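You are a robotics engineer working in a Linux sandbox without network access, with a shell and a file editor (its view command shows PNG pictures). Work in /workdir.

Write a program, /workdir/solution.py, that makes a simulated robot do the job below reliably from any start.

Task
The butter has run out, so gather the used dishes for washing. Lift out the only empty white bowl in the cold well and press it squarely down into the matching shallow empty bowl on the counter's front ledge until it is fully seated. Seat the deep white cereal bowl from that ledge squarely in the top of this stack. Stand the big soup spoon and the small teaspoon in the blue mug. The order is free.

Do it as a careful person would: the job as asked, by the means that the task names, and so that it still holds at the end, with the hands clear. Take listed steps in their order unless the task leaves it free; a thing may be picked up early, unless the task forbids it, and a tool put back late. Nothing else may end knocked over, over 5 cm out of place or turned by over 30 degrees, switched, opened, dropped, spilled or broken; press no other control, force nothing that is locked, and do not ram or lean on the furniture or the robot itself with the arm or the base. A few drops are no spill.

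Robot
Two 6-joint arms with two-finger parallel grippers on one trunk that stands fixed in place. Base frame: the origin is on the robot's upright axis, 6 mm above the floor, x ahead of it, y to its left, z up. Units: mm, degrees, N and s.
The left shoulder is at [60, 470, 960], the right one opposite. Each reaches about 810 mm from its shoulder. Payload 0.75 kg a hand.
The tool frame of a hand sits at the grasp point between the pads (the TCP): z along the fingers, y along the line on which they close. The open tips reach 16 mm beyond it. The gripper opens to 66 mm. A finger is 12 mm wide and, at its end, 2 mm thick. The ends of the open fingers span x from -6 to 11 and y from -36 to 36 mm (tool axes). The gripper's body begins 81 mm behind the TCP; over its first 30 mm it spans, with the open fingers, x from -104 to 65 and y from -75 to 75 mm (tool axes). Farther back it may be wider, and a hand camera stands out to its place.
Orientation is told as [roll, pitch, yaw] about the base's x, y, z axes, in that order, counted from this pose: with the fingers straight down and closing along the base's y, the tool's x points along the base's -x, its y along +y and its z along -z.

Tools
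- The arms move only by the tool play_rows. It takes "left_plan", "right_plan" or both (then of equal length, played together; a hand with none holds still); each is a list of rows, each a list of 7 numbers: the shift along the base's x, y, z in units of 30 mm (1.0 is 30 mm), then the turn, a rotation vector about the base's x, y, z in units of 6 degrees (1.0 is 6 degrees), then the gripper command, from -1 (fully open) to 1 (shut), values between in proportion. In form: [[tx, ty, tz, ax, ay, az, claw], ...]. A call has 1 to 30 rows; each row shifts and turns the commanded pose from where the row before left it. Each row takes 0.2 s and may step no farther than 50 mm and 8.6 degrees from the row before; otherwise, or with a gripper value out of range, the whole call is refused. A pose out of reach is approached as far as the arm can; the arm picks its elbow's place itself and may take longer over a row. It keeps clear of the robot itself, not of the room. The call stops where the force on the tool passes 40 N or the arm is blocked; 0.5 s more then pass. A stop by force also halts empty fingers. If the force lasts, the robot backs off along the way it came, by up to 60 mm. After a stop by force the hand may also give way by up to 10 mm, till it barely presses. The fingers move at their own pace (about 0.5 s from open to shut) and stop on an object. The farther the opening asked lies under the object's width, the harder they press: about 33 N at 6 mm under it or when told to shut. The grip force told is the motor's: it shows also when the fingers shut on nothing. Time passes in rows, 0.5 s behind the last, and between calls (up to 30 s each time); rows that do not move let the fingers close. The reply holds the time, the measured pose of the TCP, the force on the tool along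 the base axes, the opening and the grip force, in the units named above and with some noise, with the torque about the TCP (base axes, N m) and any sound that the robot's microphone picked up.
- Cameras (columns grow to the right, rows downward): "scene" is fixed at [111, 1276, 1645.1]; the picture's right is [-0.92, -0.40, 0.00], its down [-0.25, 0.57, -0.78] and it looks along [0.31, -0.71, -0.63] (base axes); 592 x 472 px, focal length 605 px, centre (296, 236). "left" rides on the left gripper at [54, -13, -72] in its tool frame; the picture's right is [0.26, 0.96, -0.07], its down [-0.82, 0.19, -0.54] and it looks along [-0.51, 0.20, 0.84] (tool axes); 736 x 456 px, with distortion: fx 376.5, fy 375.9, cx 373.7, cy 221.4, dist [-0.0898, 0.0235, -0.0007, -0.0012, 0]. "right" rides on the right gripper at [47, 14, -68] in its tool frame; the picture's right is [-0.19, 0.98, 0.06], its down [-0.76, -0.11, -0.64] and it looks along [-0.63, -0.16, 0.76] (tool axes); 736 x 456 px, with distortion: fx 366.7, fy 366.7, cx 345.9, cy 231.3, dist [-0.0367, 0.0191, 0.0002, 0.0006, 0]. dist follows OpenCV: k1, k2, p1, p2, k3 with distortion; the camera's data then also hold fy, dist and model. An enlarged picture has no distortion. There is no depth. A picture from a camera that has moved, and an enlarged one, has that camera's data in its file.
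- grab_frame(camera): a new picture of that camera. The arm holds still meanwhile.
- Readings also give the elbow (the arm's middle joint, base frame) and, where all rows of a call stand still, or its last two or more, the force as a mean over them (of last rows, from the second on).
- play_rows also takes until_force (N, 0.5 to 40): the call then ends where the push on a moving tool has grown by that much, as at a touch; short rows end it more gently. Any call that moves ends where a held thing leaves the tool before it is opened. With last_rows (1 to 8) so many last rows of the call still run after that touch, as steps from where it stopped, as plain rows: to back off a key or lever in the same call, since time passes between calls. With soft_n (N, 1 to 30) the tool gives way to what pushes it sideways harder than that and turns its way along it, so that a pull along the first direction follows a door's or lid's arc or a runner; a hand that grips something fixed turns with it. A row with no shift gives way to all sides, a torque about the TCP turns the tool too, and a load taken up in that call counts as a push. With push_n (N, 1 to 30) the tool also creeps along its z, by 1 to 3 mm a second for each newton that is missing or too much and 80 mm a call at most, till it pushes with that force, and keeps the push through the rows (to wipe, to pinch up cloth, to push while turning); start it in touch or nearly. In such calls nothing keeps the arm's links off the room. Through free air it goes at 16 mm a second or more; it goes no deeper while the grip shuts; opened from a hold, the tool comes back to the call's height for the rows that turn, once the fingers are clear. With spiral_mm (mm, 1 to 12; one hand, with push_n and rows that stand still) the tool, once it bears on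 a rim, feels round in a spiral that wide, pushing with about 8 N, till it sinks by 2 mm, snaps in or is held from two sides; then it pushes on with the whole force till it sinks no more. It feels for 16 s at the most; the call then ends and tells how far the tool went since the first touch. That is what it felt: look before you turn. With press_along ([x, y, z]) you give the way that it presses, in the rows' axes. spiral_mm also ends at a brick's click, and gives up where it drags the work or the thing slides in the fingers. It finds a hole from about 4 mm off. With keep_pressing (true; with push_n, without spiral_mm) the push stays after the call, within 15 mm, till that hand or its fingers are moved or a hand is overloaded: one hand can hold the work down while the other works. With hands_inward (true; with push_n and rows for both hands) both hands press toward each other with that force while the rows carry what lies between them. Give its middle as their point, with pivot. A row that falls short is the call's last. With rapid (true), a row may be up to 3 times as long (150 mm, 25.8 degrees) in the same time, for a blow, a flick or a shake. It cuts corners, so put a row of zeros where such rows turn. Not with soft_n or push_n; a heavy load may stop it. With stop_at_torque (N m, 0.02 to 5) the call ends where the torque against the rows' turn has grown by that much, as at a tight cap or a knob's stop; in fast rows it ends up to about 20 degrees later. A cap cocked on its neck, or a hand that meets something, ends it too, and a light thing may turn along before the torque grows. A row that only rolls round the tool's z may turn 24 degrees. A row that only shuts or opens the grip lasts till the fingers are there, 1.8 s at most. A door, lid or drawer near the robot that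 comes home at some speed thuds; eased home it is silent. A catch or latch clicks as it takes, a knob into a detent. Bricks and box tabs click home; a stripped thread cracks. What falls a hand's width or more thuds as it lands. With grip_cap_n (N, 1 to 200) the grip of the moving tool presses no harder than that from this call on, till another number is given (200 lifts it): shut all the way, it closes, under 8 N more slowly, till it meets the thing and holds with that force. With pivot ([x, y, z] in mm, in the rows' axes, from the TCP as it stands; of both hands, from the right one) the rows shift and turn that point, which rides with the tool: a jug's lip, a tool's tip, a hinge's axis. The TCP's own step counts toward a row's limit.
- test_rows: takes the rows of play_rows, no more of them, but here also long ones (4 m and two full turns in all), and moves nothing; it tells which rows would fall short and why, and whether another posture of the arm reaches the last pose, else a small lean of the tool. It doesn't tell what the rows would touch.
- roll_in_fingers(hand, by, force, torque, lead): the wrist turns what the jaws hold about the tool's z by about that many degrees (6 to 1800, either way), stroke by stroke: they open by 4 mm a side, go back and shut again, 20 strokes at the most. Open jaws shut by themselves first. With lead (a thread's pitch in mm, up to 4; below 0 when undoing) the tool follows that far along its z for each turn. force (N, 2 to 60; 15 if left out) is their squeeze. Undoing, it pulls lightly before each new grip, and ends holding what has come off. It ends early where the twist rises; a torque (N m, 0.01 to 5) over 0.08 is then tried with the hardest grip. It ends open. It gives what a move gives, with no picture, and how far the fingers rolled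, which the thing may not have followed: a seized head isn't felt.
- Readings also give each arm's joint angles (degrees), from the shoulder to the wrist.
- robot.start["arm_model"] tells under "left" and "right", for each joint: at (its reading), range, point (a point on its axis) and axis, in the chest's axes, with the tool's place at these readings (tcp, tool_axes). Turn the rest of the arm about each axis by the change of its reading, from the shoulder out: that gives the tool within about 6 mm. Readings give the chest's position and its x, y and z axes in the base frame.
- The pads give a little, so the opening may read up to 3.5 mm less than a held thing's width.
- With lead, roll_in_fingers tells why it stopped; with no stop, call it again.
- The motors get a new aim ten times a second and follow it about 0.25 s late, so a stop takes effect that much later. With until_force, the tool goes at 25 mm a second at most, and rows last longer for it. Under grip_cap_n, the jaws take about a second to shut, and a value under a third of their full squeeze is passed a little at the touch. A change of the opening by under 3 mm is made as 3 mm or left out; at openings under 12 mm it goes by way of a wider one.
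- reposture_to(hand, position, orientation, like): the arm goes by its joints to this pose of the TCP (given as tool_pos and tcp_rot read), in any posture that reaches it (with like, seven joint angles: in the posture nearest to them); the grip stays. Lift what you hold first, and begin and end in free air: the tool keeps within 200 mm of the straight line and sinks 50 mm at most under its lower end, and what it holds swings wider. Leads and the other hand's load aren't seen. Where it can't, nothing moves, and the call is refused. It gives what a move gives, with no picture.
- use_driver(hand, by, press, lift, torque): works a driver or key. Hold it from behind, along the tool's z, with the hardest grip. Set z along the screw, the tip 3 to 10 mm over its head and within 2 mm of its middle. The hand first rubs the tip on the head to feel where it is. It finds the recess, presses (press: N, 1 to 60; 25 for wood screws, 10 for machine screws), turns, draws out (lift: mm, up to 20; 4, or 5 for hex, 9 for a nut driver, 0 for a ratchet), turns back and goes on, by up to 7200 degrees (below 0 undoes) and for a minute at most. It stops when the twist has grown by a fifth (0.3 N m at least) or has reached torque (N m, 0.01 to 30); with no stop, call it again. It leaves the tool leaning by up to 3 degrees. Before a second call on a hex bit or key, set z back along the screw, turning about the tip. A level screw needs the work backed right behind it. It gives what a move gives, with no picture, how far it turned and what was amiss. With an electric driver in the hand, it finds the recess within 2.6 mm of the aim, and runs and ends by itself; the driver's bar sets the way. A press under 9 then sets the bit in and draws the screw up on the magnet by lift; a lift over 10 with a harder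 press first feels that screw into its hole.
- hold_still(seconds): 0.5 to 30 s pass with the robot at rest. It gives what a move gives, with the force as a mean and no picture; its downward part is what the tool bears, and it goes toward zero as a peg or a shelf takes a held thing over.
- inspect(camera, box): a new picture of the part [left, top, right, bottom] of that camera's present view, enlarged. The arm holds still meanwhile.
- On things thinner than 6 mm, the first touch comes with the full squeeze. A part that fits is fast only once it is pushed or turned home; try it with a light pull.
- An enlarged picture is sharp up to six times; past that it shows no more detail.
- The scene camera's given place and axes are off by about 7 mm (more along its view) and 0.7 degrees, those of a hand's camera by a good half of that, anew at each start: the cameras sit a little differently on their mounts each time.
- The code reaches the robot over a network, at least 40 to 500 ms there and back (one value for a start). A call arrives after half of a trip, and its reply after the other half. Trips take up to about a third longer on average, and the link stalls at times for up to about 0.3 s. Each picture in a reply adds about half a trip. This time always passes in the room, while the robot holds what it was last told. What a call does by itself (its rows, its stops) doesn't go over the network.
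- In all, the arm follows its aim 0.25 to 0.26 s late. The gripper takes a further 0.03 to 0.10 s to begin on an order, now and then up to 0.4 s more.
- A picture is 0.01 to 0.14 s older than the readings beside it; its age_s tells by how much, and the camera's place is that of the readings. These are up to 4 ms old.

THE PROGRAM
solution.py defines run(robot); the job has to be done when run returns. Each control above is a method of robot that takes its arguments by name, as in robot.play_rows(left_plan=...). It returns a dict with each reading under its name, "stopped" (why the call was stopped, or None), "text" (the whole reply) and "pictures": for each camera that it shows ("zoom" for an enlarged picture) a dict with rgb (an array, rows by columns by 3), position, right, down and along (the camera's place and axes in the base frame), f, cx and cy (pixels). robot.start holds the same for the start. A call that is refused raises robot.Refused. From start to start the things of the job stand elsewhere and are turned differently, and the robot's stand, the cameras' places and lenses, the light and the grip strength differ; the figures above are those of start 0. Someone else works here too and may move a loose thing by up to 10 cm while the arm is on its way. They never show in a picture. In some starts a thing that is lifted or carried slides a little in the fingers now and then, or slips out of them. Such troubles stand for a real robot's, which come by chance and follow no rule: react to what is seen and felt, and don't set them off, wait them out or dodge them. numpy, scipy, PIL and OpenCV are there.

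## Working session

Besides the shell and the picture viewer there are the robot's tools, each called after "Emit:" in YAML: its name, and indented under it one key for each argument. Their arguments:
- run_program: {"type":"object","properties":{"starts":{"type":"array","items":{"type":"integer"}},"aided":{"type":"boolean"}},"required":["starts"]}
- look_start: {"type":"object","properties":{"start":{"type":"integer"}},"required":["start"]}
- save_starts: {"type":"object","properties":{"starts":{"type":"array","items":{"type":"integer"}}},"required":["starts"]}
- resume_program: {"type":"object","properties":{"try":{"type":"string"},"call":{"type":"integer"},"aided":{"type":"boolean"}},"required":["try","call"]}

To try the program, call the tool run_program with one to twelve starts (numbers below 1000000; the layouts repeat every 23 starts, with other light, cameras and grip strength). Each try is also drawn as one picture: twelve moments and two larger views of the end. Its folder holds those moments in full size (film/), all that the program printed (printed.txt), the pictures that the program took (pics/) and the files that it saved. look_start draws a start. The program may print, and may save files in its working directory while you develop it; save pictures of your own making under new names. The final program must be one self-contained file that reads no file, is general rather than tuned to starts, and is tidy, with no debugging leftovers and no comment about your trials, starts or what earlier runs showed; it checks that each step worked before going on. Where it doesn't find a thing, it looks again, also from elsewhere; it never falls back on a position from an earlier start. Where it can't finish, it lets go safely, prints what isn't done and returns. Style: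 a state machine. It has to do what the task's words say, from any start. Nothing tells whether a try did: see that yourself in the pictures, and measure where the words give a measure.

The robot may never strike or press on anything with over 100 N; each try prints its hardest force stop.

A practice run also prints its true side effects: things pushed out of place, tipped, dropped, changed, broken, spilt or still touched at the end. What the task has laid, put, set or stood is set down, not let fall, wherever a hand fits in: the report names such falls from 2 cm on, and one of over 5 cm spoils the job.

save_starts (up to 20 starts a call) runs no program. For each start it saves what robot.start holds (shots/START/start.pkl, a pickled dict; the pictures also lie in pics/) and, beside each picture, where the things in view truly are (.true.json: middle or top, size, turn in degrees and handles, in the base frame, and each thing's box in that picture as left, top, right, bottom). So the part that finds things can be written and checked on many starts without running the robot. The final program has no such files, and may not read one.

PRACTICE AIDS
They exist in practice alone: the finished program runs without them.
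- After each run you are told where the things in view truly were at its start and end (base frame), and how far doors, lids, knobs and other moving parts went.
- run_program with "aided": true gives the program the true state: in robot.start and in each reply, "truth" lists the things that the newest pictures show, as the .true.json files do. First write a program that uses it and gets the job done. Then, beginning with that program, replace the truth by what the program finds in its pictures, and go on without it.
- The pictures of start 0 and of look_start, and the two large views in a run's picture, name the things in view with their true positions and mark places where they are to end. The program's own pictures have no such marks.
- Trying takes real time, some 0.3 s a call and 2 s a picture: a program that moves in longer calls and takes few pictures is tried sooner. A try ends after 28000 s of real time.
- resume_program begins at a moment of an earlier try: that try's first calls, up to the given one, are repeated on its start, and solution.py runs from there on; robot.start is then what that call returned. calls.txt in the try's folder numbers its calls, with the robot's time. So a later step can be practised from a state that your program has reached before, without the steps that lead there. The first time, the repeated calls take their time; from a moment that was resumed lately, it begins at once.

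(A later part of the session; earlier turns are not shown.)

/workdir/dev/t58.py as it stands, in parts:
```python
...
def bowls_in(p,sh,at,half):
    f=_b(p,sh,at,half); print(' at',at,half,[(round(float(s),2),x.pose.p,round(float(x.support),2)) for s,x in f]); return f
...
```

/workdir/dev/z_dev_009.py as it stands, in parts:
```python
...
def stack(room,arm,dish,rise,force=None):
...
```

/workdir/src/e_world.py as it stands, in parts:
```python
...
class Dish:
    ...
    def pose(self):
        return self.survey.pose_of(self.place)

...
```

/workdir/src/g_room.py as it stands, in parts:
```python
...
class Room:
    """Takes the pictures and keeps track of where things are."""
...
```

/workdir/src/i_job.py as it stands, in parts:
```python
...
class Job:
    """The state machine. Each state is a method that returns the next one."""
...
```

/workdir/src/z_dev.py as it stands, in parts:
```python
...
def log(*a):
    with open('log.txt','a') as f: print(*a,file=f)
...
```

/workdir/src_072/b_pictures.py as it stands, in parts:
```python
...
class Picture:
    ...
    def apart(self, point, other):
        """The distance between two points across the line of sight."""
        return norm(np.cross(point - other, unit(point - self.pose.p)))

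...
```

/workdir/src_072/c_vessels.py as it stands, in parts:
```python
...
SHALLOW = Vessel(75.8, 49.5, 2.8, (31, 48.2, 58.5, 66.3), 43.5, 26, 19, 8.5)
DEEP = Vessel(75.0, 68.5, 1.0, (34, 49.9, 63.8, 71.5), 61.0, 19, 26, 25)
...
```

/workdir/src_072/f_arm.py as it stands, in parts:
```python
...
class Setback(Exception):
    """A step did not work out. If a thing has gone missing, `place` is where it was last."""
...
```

```bash
cd /workdir; cat src/h_plans.py; cat src/d_spoons.py; cat dev/brief.sh dev/seat.sh
```

```text
# ------------------------------------------------------------------ choosing grasps

RIM_GAP, HANDLE_GAP = 40.0, 34.0
HANDLE_SHARE = 0.29  # where a spoon is pinched, as a share of its length from the handle's end
MUG_DEPTH, MUG_BORE = 88.0, 35.0
OVER_MUG = MUG_DEPTH + 22

# `pose` is the tool's; `held` is the thing's pose in the tool frame once the fingers have squared it up.
Grasp = namedtuple("Grasp", "score clearance pose held")


def rim_pinch(dish, flip, azimuth, steeper, pitch, skew):
    """The tool's pose to pinch a bowl's wall, and how it then holds the bowl.

    The pads are `steeper` than the wall and `skew` to the rim, and the fingers are pitched in their plane.
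    """
    out, around = heading(azimuth), heading(azimuth + 90)
    wall = turn(around * dish.shape.slant)
    closing = flip * wall @ out
    fingers = turn(closing * pitch) @ wall @ -UP
    square = np.column_stack([np.cross(closing, fingers), closing, fingers])
    R = turn(wall @ UP * skew) @ turn(-around * steeper) @ square
    lip = out * (dish.shape.radius - 2)
    past = dish.shape.bite / np.cos(np.radians(pitch)) ** 0.5 - TIP
    return dish.pose.times(Pose(lip + R[:, 2] * past, R)), Pose(lip + fingers * past, square).inverse()


def bowl_grasp(arm, dish):
    """The best way for this arm to pinch a bowl: clear of things, and as square to the wall as can be."""
    obstacles = arm.obstacles(arm.side)

    def rated(flip, angles):
        pose, held = rim_pinch(dish, flip, *angles)
        slack = arm.slack(pose)
        if slack < 0.5:
            return Grasp(-1000 - arm.distance_to(pose.apply([0, 0, -200])), -1000, pose, held)
        clearance = arm.clearance([pose, arm.raised(pose, 50)], obstacles, RIM_GAP, [dish.name, "food"]).min()
        score = 30 * np.tanh(clearance / 16) + min(clearance, 0) + min(slack, 12) / 4
        return Grasp(score - np.abs(angles) @ [0, 0.25, 0.1, 0.2], clearance, pose, held)

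    seeds = [(flip, np.array(angles, float)) for flip, *angles in itertools.product(
        (1, -1), range(0, 360, 15), (0, 25, 45), range(-45, 46, 15), (0,))]
    seeds.sort(key=lambda seed: -rated(*seed).score)
    chance, results = np.random.default_rng(0), []
    for flip, angles in seeds[:8]:
        best = rated(flip, angles)
        for spread in np.geomspace(9, 1, 220):
            tried = np.clip(angles + chance.normal(0, spread, 4), [-720, -10, -50, -25], [720, 45, 50, 25])
            grasp = rated(flip, tried)
            if grasp.score > best.score:
                best, angles = grasp, tried
        results.append(best)
    return max(results, key=lambda grasp: grasp.score)


def handiest(room, arm, held, places, dish, above, least=3.0):
    """Of these poses for a held thing in a dish, the best to come down to from `above` higher, with its score.

    It is the better, the less the arm hides the dish from the scene camera.
    """
    obstacles, sight, best = room.obstacles(arm.side), {"sight": room.sight_line(dish.rim)}, (-np.inf, None)
    touching = [dish.name, "counter", *(spoon.name for spoon in room.spoons if spoon.in_mug and dish is room.mug)]
    for place in places:
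        pose = place.times(held.inverse())
        way = [pose.shifted(UP * by) for by in (0, above / 2, above)]
        slack = arm.slack(*way)
        clearance = arm.clearance(way, obstacles, 20, touching).min() if slack > least else 0
        if clearance > 4:
            score = (min(clearance, 30) + min(slack, 25) - np.abs(arm.joints_at(pose) - arm.told_joints).max() / 15
                     + min(arm.clearance(way[1:], sight, 20, sight).min() - 45, 0) / 4)
            best = max(best, (score, place), key=lambda entry: entry[0])
    return best


def placing_pose(room, arm, held, places, dish, above):
    place = handiest(room, arm, held, places, dish, above)[1]
    if not place:
        raise Setback(f"the {arm.side} arm has no room at the {dish.name}")
    return place


def all_round(point):
    return [Pose(point, turn([0, 0, yaw])) for yaw in range(0, 360, 10)]


def handle_pinch(shape, flip, pitch, roll, share):
    """The tool's pose in a lying spoon's frame: tips on the counter, fingers pitched towards the head."""
    fingers, closing = turn([roll, 0, 0]) @ turn([0, -pitch, 0]) @ -UP, turn([roll, 0, 0]) @ [0, flip, 0]
    R = np.column_stack([np.cross(closing, fingers), closing, fingers])
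    heel = [FINGER[0, 2] if flip * pitch > 0 else FINGER[0, 1], 0, TIP]
    return Pose(np.array([(share - 0.5) * shape.length, 0, 0]) - R @ heel, R)


def standing_poses(shape, mug, aside=ZERO, gap=6.0, ways=AROUND[::4]):
    """Poses of a spoon on the mug's floor, `aside` from its middle, with its back `gap` from the rim."""
    poses = []
    for way in ways:
        lean = np.degrees(np.arctan2(MUG_BORE - gap - aside @ way - shape.tip[2], MUG_DEPTH))
        R = turn([0, 0, bearing(-way)]) @ turn([0, 90 - lean, 0])
        poses.append(Pose(mug.rim - UP * MUG_DEPTH + aside - R @ shape.tip, R))
    return poses


def pose_in_mug(room, arm, shape, held):
    """The pose in which to stand a held spoon, and its gap to the rim.

    It is near the rim and away from the other spoon, or else as much more upright as the arm's reach calls for.
    """
    for aside, gap in ((8, 6), (6, 2), (0, 0), (8, 14), (8, 22), (6, 30), (4, 40), (0, 50)):
        places = standing_poses(shape, room.mug, aside * room.free_side_of_mug(), gap)
        place = handiest(room, arm, held, places, room.mug, OVER_MUG)[1]
        if place:
            return place, gap
    raise Setback(f"the {arm.side} arm has no room at the mug")


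def over_ledge(room, arm, tool):
    """The tool's pose, shifted where there is room so that its load hangs over neither the food nor the floor."""
    shift, obstacles = room.counter.to_middle(tool.apply(arm.load.mean(0))), room.obstacles(arm.side)
    poses = (tool.shifted(share * shift) for share in (1, 0.7, 0.4))
    return next((pose for pose in poses if arm.slack(pose) > 5 and arm.clearance([pose], obstacles)[0] > 20), tool)


def showing_poses(room, arm, tool):
    """Two poses side by side in which the scene camera sees a spoon that hangs as it does with this one.

    They are as low, as near the ledge's middle and as little out of the way as there is room for.
    """
    counter, obstacles, view = room.counter, room.obstacles(arm.side), room.scene_view(arm)
    tip = min(tool.apply(arm.load), key=lambda point: point[2])
    middle = room.on_counter(tip) - counter.inward * (counter.beyond_edge(tip) + counter.LEDGE_DEPTH / 2)
    ends, rated = np.array([arm.pose.p, tip]), []
    turned = {yaw: swung(tool, tip, UP * yaw) for yaw in range(-90, 91, 15)}
    for along, inward, height in itertools.product(range(-300, 301, 30), (0, -35, 35), (55, 115, 175)):
        spot = middle + counter.along * along + counter.inward * inward + UP * height
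        sight = unit(level(spot - view.pose.p))
        cost = norm(level(ends - spot)).sum() / 2000 + abs(inward) / 700 + height / 300
        rated += [(min(abs(pose.R[:, 1] @ sight), 0.85) - abs(yaw) / 400 - cost, pose.shifted(spot - tip), sight)
                  for yaw, pose in turned.items()]
    for _, pose, sight in sorted(rated, key=lambda entry: -entry[0]):
        poses = [pose.shifted(np.cross(UP, sight) * by) for by in (-28, 28)]
        if (all(view.sees(each.apply(arm.load)).all() for each in poses) and arm.slack(*poses) > 12
                and np.abs(arm.joints_at(pose) - arm.joints_at(tool)).max() < 100
                and arm.clearance(poses, obstacles).min() > 48):
            return poses
    return [arm.raised(tool, OVER_MUG + 60)] * 2


def clear_of_rim(tool, mug):
    """The tool's pose, raised if its fingers would come down on the mug's rim."""
    points = tool.apply(finger_sections(20, 60).reshape(-1, 3)) - mug.rim
    over_wall = np.abs(norm(level(points)) - (MUG.radius + MUG_BORE) / 2) < 6
    return tool.shifted(UP * np.max(3 - points[over_wall, 2], initial=0))


def standing_pinches(room, arm, shape):
    """The pinches with which an arm can stand a spoon in the mug, each with its merit."""
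    pinches = []
    for flip, pitch in itertools.product((1, -1), (34, 28, 20, 10, 1)):
        pinch = handle_pinch(shape, flip, pitch, 0, HANDLE_SHARE - 0.04 * (pitch < 15))
        score, place = handiest(room, arm, pinch.inverse(), standing_poses(shape, room.mug), room.mug, OVER_MUG, 13)
        if place:
            pinches.append((pinch, score / 2 - abs(pitch - 26) / 3))
    return pinches


def shifting_pinches(shape):
    """The pinches that are good enough to lay a spoon elsewhere, each with its merit."""
    neck = 1 - (2 * shape.head[0] + 9) / shape.length
    return [(handle_pinch(shape, flip, pitch, roll, share), -abs(roll) / 2 - abs(pitch) / 8 - 20 * abs(share - 0.45))
            for flip, pitch, roll, share in itertools.product(
                (1, -1), range(-39, 42, 10), (0, -10, 10, -20, 20, -32, 32), (neck, 0.55, 0.42, 0.3, 0.12))
            if HANDLE_GAP / 2 * np.sin(np.radians(abs(roll))) < shape.handle_point(share * shape.length)[2] - 1]


def spoon_grasp(arm, pose, pinches, obstacles, least):
    """The best of these pinches for a spoon lying in this pose that keeps `least` from things, or None."""
    grasps = []
    for pinch, merit in pinches:
        tool = pose.times(pinch)
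        slack = arm.slack(tool)
        if slack > 4:
            clearance = arm.clearance([tool, arm.raised(tool, 45)], obstacles, HANDLE_GAP, ["counter"]).min()
            if clearance > least:
                score = merit + 25 * np.tanh(clearance / 15) + min(slack, 12)
                grasps.append(Grasp(score, clearance, tool, pinch.inverse()))
    return max(grasps, key=lambda grasp: grasp.score, default=None)


def free_spots(room, spoon):
    """Yields poses in which a spoon would lie clear of all else on the ledge, the nearest first."""
    things = room.things(but=spoon).values()
    spots = [Pose(point, turn([0, 0, yaw]) @ spoon.pose.R) for yaw in range(-150, 181, 30)
             for point in plane_grid(room.on_counter(room.mug.rim), 320, 40).reshape(-1, 3)]
    for spot in sorted(spots, key=lambda s: norm(s.p - spoon.pose.p) + angle_between(s.R[:, 0], spoon.pose.R[:, 0])):
        outline = spot.apply(spoon.shape.outline[::4])
        if room.counter.margin(outline) > 30 and all(thing.distance(outline).min() > 30 for thing in things):
            yield spot


def spoon_plan(room, spoon, present=None):
    """Which arm takes a spoon and how, and where it lays it if it can't go to the mug at once."""
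    arms = list(room.arms.values())
    obstacles = {**room.things(but=spoon), "counter": room.counter}
    pinches = {arm: standing_pinches(room, arm, spoon.shape) for arm in arms}

    def ranked(grasps):
        return sorted(((arm, grasp) for arm, grasp in zip(arms, grasps) if grasp),
                      key=lambda pair: -pair[1].score - 12 * (pair[0] in room.calibrated) - 60 * (pair[0] is present))

    for arm, grasp in ranked(spoon_grasp(arm, spoon.pose, pinches[arm], obstacles, 12) for arm in arms):
        return arm, grasp, None
    rough = shifting_pinches(spoon.shape)
    for arm, grasp in ranked(spoon_grasp(arm, spoon.pose, rough, obstacles, 2) for arm in arms):
        for spot in free_spots(room, spoon):
            if (spoon_grasp(arm, spot, [(grasp.held.inverse(), 0)], obstacles, 15)
                    and any(all(spoon_grasp(taker, spot.shifted(off), pinches[taker], obstacles, 15)
                                for off in 15 * AROUND[::30]) for taker in {arm, *room.calibrated})):
                return arm, grasp, spot
    raise Setback(f"the {spoon.name} can't be taken where it lies")


# ------------------------------------------------------------------ spoons in pictures

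class SpoonShape:
    """A spoon lying on the counter: x runs from its handle's end to its tip, z up from the counter."""

    def __init__(self, name, length, head, widths, heights, head_heights):
        self.name, self.length, self.head = name, length, head
        end, neck = -length / 2, length / 2 - 2 * head[0]
        shares = np.array([0, 0.15, 0.35, 0.6, 0.85, 1])
        self.width = PchipInterpolator(end + shares * (neck - end), widths)
        self.height = PchipInterpolator(end + shares * (neck - end), heights)
        x = np.linspace(end + widths[0] / 2, neck - 4, 36)
        edge = np.column_stack([x, self.width(x) / 2, self.height(x)])
        oval = heading(np.linspace(155, -155, 48)) * [*head, 0]
        oval[:, 2] = np.interp(oval[:, 0], [-head[0], head[0]], head_heights)
        butt = heading(np.linspace(-110, -250, 8)) * widths[0] / 2 + edge[0] * [1, 0, 1]
        self.outline = np.vstack([edge, oval + [neck + head[0], 0, 0], edge[::-1] * [1, -1, 1], butt])
        self.normals = unit(np.cross(UP, np.roll(self.outline, -1, 0) - np.roll(self.outline, 1, 0)))
        self.parts = np.split(np.arange(120), [36, 84])
        self.beyond = np.array([np.linspace([end - 8, y, 1], [end - 45, y, 1], 12)
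                                for y in np.array([-0.6, -0.5, 0, 0.5, 0.6]) * widths[0]])
        self.tip = np.array([length / 2, 0, head_heights[1]])
        self.ends = [self.outline[part] * [1, 1, 0.8] for part in (np.arange(42, 78), np.arange(-20, 12))]

    def handle_point(self, from_end):
        x = from_end - self.length / 2
        return np.array([x, 0, self.height(x)])


SOUP_SPOON = SpoonShape("soup spoon", 177, (24, 23), (11, 11.7, 10, 7, 5.3, 7), (1.5, 1.6, 5, 11, 16, 13.5), (13, 13.7))
TEASPOON = SpoonShape("teaspoon", 140, (23.5, 14), (9, 9, 8, 6, 4, 4), (1.5, 1.2, 3.5, 8.5, 12.8, 12), (9.5, 11))

# `quality` rates the edges all round the outline, `handle` those in view along both sides of the handle.
SpoonFit = namedtuple("SpoonFit", "pose quality handle")


def spoon_candidates(picture, shape, centre, half, allowed, count):
    """Likely poses of a spoon lying at the height of centre, where `allowed` says it can be."""
    step, lift = 1.5, UP * 8
    grid = plane_grid(centre + lift, half + shape.length / 2, step)
    usable = allowed(grid) & picture.sees(grid) & (np.abs(grid - centre).max(2) <= half)
    if not usable.any():
        return []
    margin = int(shape.length / 2 / step)
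    window = tuple(slice(max(k.min() - margin, 0), k.max() + margin) for k in np.nonzero(usable))
    grid, usable = grid[window], usable[window]
    field = blur(edge_field(picture, grid, 0.08), 0.8)
    sight = picture.pose.p - grid[usable].mean(0)
    best, best_yaw = np.zeros(usable.shape, np.float32), np.zeros(usable.shape)
    for yaw in np.arange(0, 360, 3.0):
        R = turn([0, 0, yaw])
        points = shape.outline @ R.T - lift
        cells = (points - sight * points[:, 2:] / sight[2]) / step
        scores = [match_outline(field, cells[part], shape.normals[part] @ R.T) for part in shape.parts]
        score = (np.mean(scores, 0) + np.min(scores, 0)) / 2 * usable
        best_yaw[score > best] = yaw
        best = np.maximum(best, score)
    return [Pose(grid[cell] - lift, turn([0, 0, best_yaw[cell]])) for cell in peaks(best, 21, count)]


def edge_ratings(picture, pose, points, normals):
    """How clean an edge there is across each normal, from -1 to 1, and which of the points are seen."""
    points, normals = pose.apply(points), normals @ pose.R.T
    span, seen = max(picture.pixel_size(pose.p), 0.8), picture.sees(points)

    def energy(direction, out=0):
        before, after = (picture.sample(picture.soft, points + out * normals + direction * s) for s in (-span, span))
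        return ((after - before) ** 2).mean(-1)

    across, lengthwise = energy(normals), 3 * energy(np.cross(normals, pose.R[:, 2]))
    return seen * (across - lengthwise) / (across + lengthwise + energy(normals, 3 * span + 1.5) + 0.03), seen


def fit_spoon(picture, shape, pose):
    """Slides and turns a spoon in its own plane onto the edges, and rates how well it fits."""
    pixel = picture.pixel_size(pose.p)
    for reach in (4, 3, 2, 1.5, 1.5):
        reach = max(reach, 1.5 * pixel)
        offsets, strength, seen = edge_offsets(picture, pose.apply(shape.outline),
                                               shape.normals @ pose.R.T, reach, pixel)
        slopes = np.column_stack([shape.normals[:, :2],
                                  np.radians(np.cross(shape.outline, shape.normals)[:, 2])])
        change = np.zeros(3)
        for scale in np.geomspace(reach, reach / 3, 4):
            weight = (seen & (strength > 0.05)) / (1 + ((offsets - slopes @ change) / scale) ** 2) ** 2
            change = np.linalg.solve(slopes.T * weight @ slopes + np.eye(3), slopes.T * weight @ offsets)
        pose = pose.times(Pose(np.array([*change[:2], 0]), turn([0, 0, change[2]])))
    edge, seen = edge_ratings(picture, pose, shape.outline, shape.normals)
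    parts = [edge[part].sum() / max(seen[part].sum(), 0.8 * len(part)) for part in shape.parts]
    handle = min(edge[part].sum() / max(seen[part].sum(), 14) for part in shape.parts[::2])
    runs_on = edge_ratings(picture, pose, shape.beyond, np.array([0, 1, 0]))[0].mean(1).max()
    return SpoonFit(pose, (np.mean(parts) + min(parts)) / 2 - 0.4 * max(runs_on, 0), handle)


def fit_lying_spoon(picture, shape, pose, roll):
    """The fit of a spoon that has rolled by this much; its pose is given as if it lay flat."""
    rolled = swung(upright(np.zeros(3)), UP * 8, [roll, 0, 0])
    fit = fit_spoon(picture, shape, pose.times(rolled))
    flat = fit.pose.times(rolled.inverse())
    end, tip = picture.onto(flat.apply([[-50, 0, 0], [50, 0, 0]]), pose.p[2])
    return SpoonFit(Pose((end + tip) / 2, turn(UP * bearing(tip - end))), fit.quality - 0.03 * bool(roll), fit.handle)


def hanging_spoon(pictures, tools, shape, held):
    """How a spoon that may have slid and swung is held, or None if it isn't seen.

    The two pictures show it side by side, with the tool in these poses, so they differ just where it is.
    """
    picture, cover = pictures[1], pictures[1].changes_since(pictures[0])
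    sight = unit(tools[1].local(picture.pose.p))
    along, aside = np.meshgrid(np.arange(-75, 40, 3.0), np.arange(-12, 13, 2.0))
    rated = [(0.3, None)]
    for pitch in range(-16, 71, 2):
        pose = swung(held, UP * 10, held.R[:, 1] * pitch)
        shifts = along[..., None, None] * pose.R[:, 0] + aside[..., None, None] * unit(np.cross(pose.R[:, 0], sight))
        score = -0.03 * np.log1p((pitch / 4) ** 2 + (along / 7) ** 2 + (aside / 6) ** 2)
        for tool, edge in itertools.product(tools, map(pose.apply, shape.ends)):
            spokes, normals = edge - edge.mean(0), unit(np.cross(np.gradient(edge, axis=0), sight))
            inside, outside = edge - 0.4 * spokes, edge + 7 * normals * np.sign((normals * spokes).sum())
            score += (picture.sample(cover, tool.apply(inside + shifts))
                      - picture.sample(cover, tool.apply(outside + shifts))).mean(-1) / 4
        rated.append((score.max(), pose.shifted(pose.R[:, 0] * along.flat[score.argmax()])))
    return top_rated(rated)


def risen_handle(picture, backdrop, shape, poses):
    """Of these poses of a spoon in the mug, the one whose handle covers a strip of the backdrop, or None."""
    cover = picture.changes_since(backdrop)
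    spine = np.array([shape.handle_point(k) for k in np.linspace(3, shape.length - 85, 16)])
    spine = np.vstack([spine, spine[0] - np.outer([9, 13, 17], [1, 0, 0])])

    def rating(pose):
        across = unit(np.cross(pose.R[:, 0], pose.p - picture.pose.p))
        strips = picture.sample(cover, pose.apply(spine) + np.outer([-11, 11, -2, -1, 0, 1, 2], across)[:, None])
        on = strips[2:].max(0) - strips[:2].mean(0)
        return on[:16].mean() - 0.2 * on[16:].mean()

    best = max(poses, key=rating)
    return best if rating(best) > 0.4 else None


def spoons_in(picture, shape, centre, half, allowed):
    return [max((fit_lying_spoon(picture, shape, pose, roll) for roll in (0, -12, 12, -24, 24, 180)),
                key=lambda fit: fit.quality)
            for pose in spoon_candidates(picture, shape, centre, half, allowed, 10)]


#!/bin/bash
for d in "$@"; do echo "== $d"; grep -e SETBACK -e "GRASP" -e held_bowl -e "top tilt" -e pressed -e eased -e " slid" -e FALLEN -e AGAIN -e "in mug" -e SLIP -e "TRUE mug" -e "TRUE spare" -e "still" -e SOUND -e "HELD pic .*bowl" -e "l 0  at.*gap [1-9]\.[0-9] " -e "r 0  at.*gap [1-9]\.[0-9] " /workdir/runs/$d/log.txt | sed -E 's/ +play.*gap/ gap/; s/ fingers.*turns/ turns/; s/array|np.float64|relay None//g; s/err \[[^]]*\] in tool//; s/ +/ /g' | sed -E "s/HELD pic [a-z]* bowl//; s/stack seen True//; s/TRUE spare bowl [^m]*/base /; s/ z \[.*//" | grep -v "still scene True" | cut -c1-110 | awk '/GRASP|SETBACK/{printf "\n"} {printf "%s;", $0} END{print ""}'; done
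#!/bin/bash
for d in /workdir/runs/$1*; do echo -n "== $(basename $d)"; grep -e SEAT -e SETBACK -e SOUND $d/log.txt | sed -E 's/ +SEAT //; s/stir //; s/ +/ /g; s/\[ /[/g' | cut -c1-100 | awk '/PRESS|SETBACK/{printf "\n"} {printf "%s; ", $0} END{print ""}'; done
```

```bash
cd /workdir; cp src/z_dev.py dev/z_dev_plain.py.txt; cat >> src/z_dev.py <<'EOF'
def _lb(self,picture,centre,half):
    return [fit for score, fit in bowls_in(picture, [SHALLOW, DEEP], centre, half)
            if score > 0.42 and all(self.scene.apart(fit.pose.p, place) > 40 for place in self.mistaken)]
Room.ledge_bowls_in=_lb
_tb=Job.take_bowl; _sf=Room.seek_fallen; INJ={'butter bowl':1}
def take_bowl(self):
    if INJ.get(self.item.name)==1:
        INJ[self.item.name]=2; self.item.known=False; self.home=self.item.rim; log('SETBACK injected lost'); raise Setback('injected',self.room.stack.rim)
    return _tb(self)
def seek_fallen(self,bowl,lost):
    if INJ.get(bowl.name)==2:
        INJ[bowl.name]=3; return False
    return _sf(self,bowl,lost)
Job.take_bowl=take_bowl; Room.seek_fallen=seek_fallen
EOF
./build.sh; cp dev/z_dev_plain.py.txt src/z_dev.py
```

```text
2484 solution.py
```

Emit:
run_program:
  starts: [174,175,171]
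  aided: true

```text
start 174: the program ran to its end; ended at 544 s after 240 calls; force stops 0; side effects: none; picture: runs/080_start174/film.png
truly, at the start (base frame, mm): butter bowl middle [656.0, 171.0, 784.0], turned -85.0 degrees; spare bowl top [442.0, 135.0, 899.0], turned -86.0 degrees; cereal bowl middle [439.0, 309.0, 927.0], turned 28.0 degrees; butter bowl top [656.0, 171.0, 765.0], turned -85.0 degrees; soup spoon middle [348.0, -107.0, 902.0], turned 179.0 degrees; mug top [520.0, -82.0, 900.0], turned 180.0 degrees; teaspoon middle [527.0, -257.0, 900.0], turned 94.0 degrees; spare bowl middle [442.0, 135.0, 918.0], turned -86.0 degrees; mug middle [502.0, -82.0, 941.0], turned 180.0 degrees; fridge switch middle [274.0, -82.0, 786.0], turned to 10.0 degrees (shut -10.0, open 10.0); fridge thermostat middle [268.0, -167.0, 783.0], turned to -25.0 degrees (shut -75.0, open 75.0); cold well thermostat middle [262.0, 353.0, 783.0], turned to -25.0 degrees (shut -75.0, open 75.0); cooling switch middle [268.0, 438.0, 786.0], turned to 10.0 degrees (shut -10.0, open 10.0); foil lid middle [602.0, -19.0, 821.0], its own corners [[574.0, -23.0, 822.0], [612.0, -47.0, 830.0], [630.0, -14.0, 819.0], [593.0, 8.0, 813.0]], 100% lying open; cream cheese portion middle [602.0, -21.0, 813.0], turned -30.0 degrees; foil lid middle [620.0, 54.0, 819.0], its own corners [[599.0, 73.0, 812.0], [605.0, 28.0, 809.0], [641.0, 35.0, 825.0], [633.0, 78.0, 828.0]], 100% lying open
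truly, at the end (base frame, mm): butter bowl middle [656.0, 171.0, 784.0], turned -85.0 degrees; spare bowl top [442.0, 135.0, 899.0], turned -86.0 degrees; cereal bowl middle [439.0, 309.0, 927.0], turned 28.0 degrees; butter bowl top [656.0, 171.0, 765.0], turned -85.0 degrees; soup spoon middle [348.0, -107.0, 902.0], turned 179.0 degrees; mug top [520.0, -82.0, 900.0], turned 180.0 degrees; teaspoon middle [527.0, -257.0, 900.0], turned 94.0 degrees; kitchen scale tare button middle [527.0, -507.0, 912.0], slid to -0.0 (shut 0.0, open 2.0); kitchen scale middle [629.0, -507.0, 902.0], turned -122.0 degrees; side plate middle [394.0, 840.0, 934.0], turned -94.0 degrees; spare bowl middle [442.0, 135.0, 918.0], turned -86.0 degrees; side plate middle [394.0, 840.0, 928.0], turned -99.0 degrees; side plate middle [394.0, 840.0, 922.0], turned -87.0 degrees
truly, parts that move: fridge switch turns from -10 (shut) to 10 (open) degrees: 10 at the start, 10 to 10 on the way, 10 at the end; fridge thermostat turns from -75 (shut) to 75 (open) degrees: -25 at the start, -25 to -25 on the way, -25 at the end; cold well thermostat turns from -75 (shut) to 75 (open) degrees: -25 at the start, -25 to -25 on the way, -25 at the end; cooling switch turns from -10 (shut) to 10 (open) degrees: 10 at the start, 10 to 10 on the way, 10 at the end; kitchen scale tare button slides from 0 (shut) to 2 (open) mm: -0 at the start, -0 to -0 on the way, -0 at the end
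Setback: the cereal bowl is not where it seemed to be
Setback: the well's edge is not seen
Setback: the well's edge is not seen
Setback: the well's edge is not seen
Setback: the well's edge is not seen
Setback: the well's edge is not seen
Setback: the well's edge is not seen
Setback: the well's edge is not seen
Setback: the well's edge is not seen
Setback: the well's edge is not seen
Setback: the well's edge is not seen
Setback: the well's edge is not seen
Not done: butter bowl, cereal bowl, teaspoon, soup spoon

start 175: the program ran to its end; ended at 532 s after 281 calls; force stops 1, the hardest at 40 N; side effects: none; picture: runs/080_start175/film.png
truly, at the start (base frame, mm): butter bowl middle [636.0, 407.0, 794.0], turned -88.0 degrees; spare bowl top [474.0, 359.0, 909.0], turned 179.0 degrees; cereal bowl middle [437.0, 520.0, 937.0], turned -83.0 degrees; butter bowl top [636.0, 407.0, 775.0], turned -88.0 degrees; soup spoon middle [347.0, 143.0, 912.0], turned -113.0 degrees; teaspoon middle [478.0, -105.0, 910.0], turned -49.0 degrees; spare bowl middle [474.0, 359.0, 928.0], turned 179.0 degrees; mug middle [477.0, 112.0, 950.0], turned -74.0 degrees; kitchen scale tare button middle [575.0, -253.0, 922.0], slid to -0.0 (shut 0.0, open 2.0); glass cupboard drawer middle [528.0, -469.0, 782.0], slid to 0.0 (shut 0.0, open 475.0)
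truly, at the end (base frame, mm): butter bowl middle [478.0, 363.0, 936.0], turned -116.0 degrees; cereal bowl middle [478.0, 363.0, 952.0], turned -69.0 degrees; soup spoon middle [469.0, 98.0, 987.0], turned 105.0 degrees; mug top [472.0, 129.0, 910.0], turned -74.0 degrees; teaspoon middle [484.0, 141.0, 970.0], turned -81.0 degrees; spare bowl middle [478.0, 363.0, 928.0], turned -176.0 degrees; kitchen scale tare button middle [575.0, -253.0, 922.0], slid to -0.0 (shut 0.0, open 2.0); glass cupboard drawer middle [528.0, -469.0, 782.0], slid to 0.0 (shut 0.0, open 475.0); mug middle [477.0, 112.0, 950.0], turned -74.0 degrees
truly, parts that move: kitchen scale tare button slides from 0 (shut) to 2 (open) mm: -0 at the start, -0 to -0 on the way, -0 at the end; glass cupboard drawer slides from 0 (shut) to 475 (open) mm: 0 at the start, 0 to 0 on the way, 0 at the end
Setback: injected
Setback: the butter bowl is not felt at the depth of its seat
Setback: the butter bowl is not seen where it was
The butter bowl binds 1.1 mm short of its seat.
Setback: the left hand has lost its hold
Setback: the left hand has lost its hold
All done.

start 171: the program ran to its end; ended at 455 s after 262 calls; force stops 0; side effects: none; picture: runs/080_start171/film.png
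truly, at the start (base frame, mm): butter bowl middle [611.0, -325.0, 789.0], turned -96.0 degrees; spare bowl top [402.0, -355.0, 904.0], turned -99.0 degrees; cereal bowl middle [422.0, -171.0, 932.0], turned -127.0 degrees; butter bowl top [611.0, -325.0, 770.0], turned -96.0 degrees; soup spoon middle [416.0, -848.0, 907.0], turned 90.0 degrees; teaspoon middle [312.0, -413.0, 905.0], turned -80.0 degrees; mug middle [317.0, -567.0, 945.0], turned -150.0 degrees; spare bowl middle [402.0, -355.0, 923.0], turned -99.0 degrees; side plate middle [374.0, 311.0, 939.0], turned -41.0 degrees; side plate middle [374.0, 311.0, 932.0], turned -46.0 degrees; side plate middle [374.0, 311.0, 926.0], turned -34.0 degrees; side plate middle [374.0, 311.0, 920.0], turned -34.0 degrees; side plate middle [374.0, 311.0, 914.0], turned -40.0 degrees; side plate middle [374.0, 311.0, 908.0], turned -54.0 degrees; side plate middle [660.0, 453.0, 908.0], turned -93.0 degrees; foil lid middle [558.0, -514.0, 825.0], its own corners [[530.0, -517.0, 827.0], [566.0, -543.0, 834.0], [587.0, -511.0, 823.0], [551.0, -488.0, 817.0]], 100% lying open
truly, at the end (base frame, mm): butter bowl middle [397.0, -351.0, 931.0], turned -35.0 degrees; spare bowl top [397.0, -351.0, 904.0], turned -95.0 degrees; cereal bowl middle [397.0, -351.0, 947.0], turned 75.0 degrees; butter bowl top [397.0, -351.0, 912.0], turned -35.0 degrees; soup spoon middle [347.0, -539.0, 977.0], turned -135.0 degrees; mug top [332.0, -558.0, 905.0], turned -150.0 degrees; teaspoon middle [357.0, -545.0, 972.0], turned -156.0 degrees; mug middle [317.0, -567.0, 945.0], turned -150.0 degrees; spare bowl middle [397.0, -351.0, 923.0], turned -95.0 degrees; side plate middle [374.0, 311.0, 939.0], turned -41.0 degrees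; side plate middle [374.0, 311.0, 932.0], turned -46.0 degrees; side plate middle [374.0, 311.0, 926.0], turned -34.0 degrees; side plate middle [374.0, 311.0, 920.0], turned -34.0 degrees; side plate middle [374.0, 311.0, 914.0], turned -40.0 degrees; side plate middle [374.0, 311.0, 908.0], turned -54.0 degrees; fridge thermostat middle [215.0, -641.0, 788.0], turned to -25.0 degrees (shut -75.0, open 75.0)
truly, parts that move: plate cupboard drawer slides from 0 (shut) to 475 (open) mm: 0 at the start, 0 to 0 on the way, 0 at the end; fridge switch turns from -10 (shut) to 10 (open) degrees: 10 at the start, 10 to 10 on the way, 10 at the end; fridge thermostat turns from -75 (shut) to 75 (open) degrees: -25 at the start, -25 to -25 on the way, -25 at the end; kitchen scale tare button slides from 0 (shut) to 2 (open) mm: -0 at the start, -0 to -0 on the way, -0 at the end
Setback: injected
Setback: the butter bowl is not felt at the depth of its seat
Setback: the right hand has lost its hold
All done.
```

```bash
cd /workdir; grep -v "play " runs/080_start174/log.txt | cut -c1-220 | head -90
```

```text
STATE look_round  call 0 t 0 cpu 0
    sight scene shallow bowl 0.92 1.00 [-1.9  4.3 -2.8] [-0.8  0. ]
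    sight scene cereal bowl 0.66 1.00 [  6.7 -62.9  21.4] [-0.  -0.2]
    sight scene butter bowl 0.81 1.00 [-1.1  4.5 -4.2] [-0.1  0.1]
    sight scene blue mug 0.87 1.00 [ -9.1  19.8 -14.8] [-1.4  0.3]
    sight left shallow bowl 1.00 1.00 [ 6.3 23.8  9.6] [4.  0.1]
    sight left blue mug 0.59 1.00 [ -0.9 -14.4  -8. ] [3.  1.2]
    sight left shallow bowl 1.00 0.92 [-4.2 -2.   3.3] [-1.3  0. ]
    sight left blue mug 0.79 0.59 [-9.2  3.6  5.6] [-0.6 -1. ]
    sight left blue mug 0.66 1.00 [ 0.4 -2.7 -5.5] [2.2 2.7]
SETBACK Setback('the cereal bowl is not where it seemed to be')
STATE recover  call 22 t 45.9 cpu 4
STATE look_round  call 22 t 45.9 cpu 4
    sight scene shallow bowl 0.93 1.00 [-1.2  2.8 -1.8] [-0.2  0.1]
    sight scene cereal bowl 0.54 1.00 [ 1.6 -0.9  0.5] [0.7 0.3]
    sight scene butter bowl 0.79 1.00 [-0.1  0.1 -0.3] [0.3 0. ]
    sight scene blue mug 0.88 1.00 [-5.4 11.8 -8.7] [-0.9  0.2]
    sight left shallow bowl 1.00 1.00 [ 1.6 -0.4 -0.4] [-0.6 -0.2]
    sight left cereal bowl 0.84 0.78 [-85.7 111.2 -33.5] [ 0.8 -1.3]
    sight left blue mug 0.67 1.00 [ 1.7 -2.8 -4.5] [2.2 1.5]
    sight left shallow bowl 1.00 1.00 [1.7 1.  0.3] [-0.3  0.1]
    sight left blue mug 0.99 0.78 [2.9 2.9 2. ] [-0.4 -0.8]
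    sight left cereal bowl 0.91 0.57 [-24.6  63.8 -26.8] [-0.  -0.4]
    sight left blue mug 0.76 1.00 [-0.  -1.1  1.5] [-0.3  1.7]
SETBACK Setback("the well's edge is not seen")
STATE recover  call 41 t 86.3 cpu 7
STATE look_round  call 41 t 86.3 cpu 7
    sight scene shallow bowl 0.92 1.00 [ 0.4 -0.8  0.3] [-0.1  0.1]
    sight scene butter bowl 0.80 1.00 [-0.7  3.8 -3.1] [0.5 0.1]
    sight scene blue mug 0.88 1.00 [-3.8  8.3 -6. ] [-0.8  0.2]
    sight left shallow bowl 1.00 1.00 [0.3 0.5 0.6] [-0.2  0.2]
    sight left cereal bowl 1.00 0.82 [ 9.6 -7.6 25.1] [-0.5 -0.8]
    sight left blue mug 0.69 1.00 [-2.2 -5.3 -8. ] [1.4 0.3]
    sight left shallow bowl 1.00 1.00 [ 0.2 -1.2 -2.6] [-0.5  0.6]
    sight left blue mug 0.98 0.68 [-0.8  1.3  0.5] [-0.4 -0.2]
    sight left cereal bowl 0.98 0.72 [-26.7  10.2   7.4] [ 0.3 -0.2]
    sight left blue mug 0.74 1.00 [ 4.5 -3.2 -3.3] [-0.2  1.9]
SETBACK Setback("the well's edge is not seen")
STATE recover  call 61 t 127.7 cpu 10
STATE look_round  call 61 t 127.7 cpu 10
    sight scene shallow bowl 0.95 1.00 [-3.2  7.3 -4.5] [-0.  -0.1]
    sight scene butter bowl 0.78 1.00 [-1.5  9.4 -7.3] [ 0.6 -0. ]
    sight scene blue mug 0.91 1.00 [ -7.8  16.5 -12.5] [-0.7  0.3]
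    sight left shallow bowl 1.00 1.00 [ 1.3 -0.8 -3.4] [-0.2  0.1]
    sight left cereal bowl 1.00 0.77 [ 14.1 -15.5  21.7] [-0.  -0.6]
    sight left blue mug 0.62 1.00 [ 5.4 -3.9 -8.4] [2.2 0.2]
    sight left shallow bowl 0.98 1.00 [ 0.7 -2.1 -2.9] [-0.5  0.6]
    sight left blue mug 1.00 0.68 [-0.5  0.3  0.7] [-0.3 -0.1]
    sight left cereal bowl 0.95 0.73 [-25.6   7.4   8. ] [ 0.5 -0.2]
    sight left blue mug 0.78 1.00 [ 5.6 -4.  -4.2] [-0.   1.8]
SETBACK Setback("the well's edge is not seen")
STATE recover  call 81 t 170.2 cpu 14
STATE look_round  call 81 t 170.2 cpu 14
    sight scene shallow bowl 0.93 1.00 [-3.3  7.4 -4.6] [ 0. -0.]
    sight scene butter bowl 0.78 1.00 [-1.5  9.6 -7.4] [ 0.6 -0. ]
    sight scene blue mug 0.92 1.00 [ -7.9  16.9 -12.8] [-0.6  0.3]
    sight left shallow bowl 1.00 1.00 [ 1.  -0.8 -3.9] [-0.3  0.1]
    sight left cereal bowl 1.00 0.76 [ 13.3 -17.   20.8] [-0.2 -0.5]
    sight left blue mug 0.67 1.00 [ 2.8 -4.1 -9. ] [2.  0.5]
    sight left shallow bowl 1.00 1.00 [ 0.6 -2.  -2.8] [-0.5  0.5]
    sight left blue mug 0.99 0.65 [-1.2  1.7  1.3] [-0.2 -0.3]
    sight left cereal bowl 1.00 0.72 [-26.2   8.2  10.1] [ 0.5 -0.2]
    sight left blue mug 0.73 1.00 [ 5.8 -3.9 -4.3] [-0.2  1.6]
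SETBACK Setback("the well's edge is not seen")
STATE recover  call 101 t 213.5 cpu 19
STATE look_round  call 101 t 213.5 cpu 19
    sight scene shallow bowl 0.94 1.00 [-3.2  7.3 -4.5] [ 0.  -0.1]
    sight scene butter bowl 0.78 1.00 [-1.5  9.6 -7.4] [ 0.6 -0. ]
    sight scene blue mug 0.91 1.00 [ -7.9  16.7 -12.7] [-0.6  0.3]
    sight left shallow bowl 1.00 1.00 [ 1.  -1.  -3.9] [-0.2  0. ]
    sight left cereal bowl 1.00 0.80 [ 10.8 -20.1  28.6] [-0.5 -0.5]
    sight left blue mug 0.58 1.00 [ 3.4 -4.2 -8.7] [2.  0.2]
    sight left shallow bowl 1.00 1.00 [ 0.7 -1.9 -3. ] [-0.5  0.4]
    sight left blue mug 1.00 0.65 [-1.2  1.4  1. ] [-0.3 -0.1]
    sight left cereal bowl 0.94 0.73 [-24.9   8.7   8.1] [ 0.7 -0.3]
    sight left blue mug 0.81 1.00 [ 5.1 -3.9 -4.1] [-0.1  1.7]
SETBACK Setback("the well's edge is not seen")
STATE recover  call 121 t 257.0 cpu 25
STATE look_round  call 121 t 257.0 cpu 25
    sight scene shallow bowl 0.94 1.00 [-3.2  7.2 -4.4] [-0.  -0.1]
    sight scene butter bowl 0.80 1.00 [-1.5  9.5 -7.3] [ 0.6 -0.1]
    sight scene blue mug 0.91 1.00 [ -7.7  16.5 -12.6] [-0.7  0.3]
    sight left shallow bowl 1.00 1.00 [ 0.9 -0.9 -3.6] [-0.2  0. ]
    sight left cereal bowl 1.00 0.81 [ 10.3 -20.8  28. ] [-0.4 -0.4]
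    sight left blue mug 0.53 1.00 [ 2.6 -3.1 -6.8] [1.1 1.4]
    sight left shallow bowl 1.00 1.00 [ 0.6 -1.7 -2.7] [-0.4  0.4]
    sight left blue mug 0.99 0.65 [-1.6  2.5  1.6] [-0.2 -0.1]
    sight left cereal bowl 0.97 0.72 [-24.6   8.7   9.9] [ 0.7 -0.1]
    sight left blue mug 0.81 1.00 [ 5.5 -3.9 -4.2] [0.1 1.6]
SETBACK Setback("the well's edge is not seen")
```

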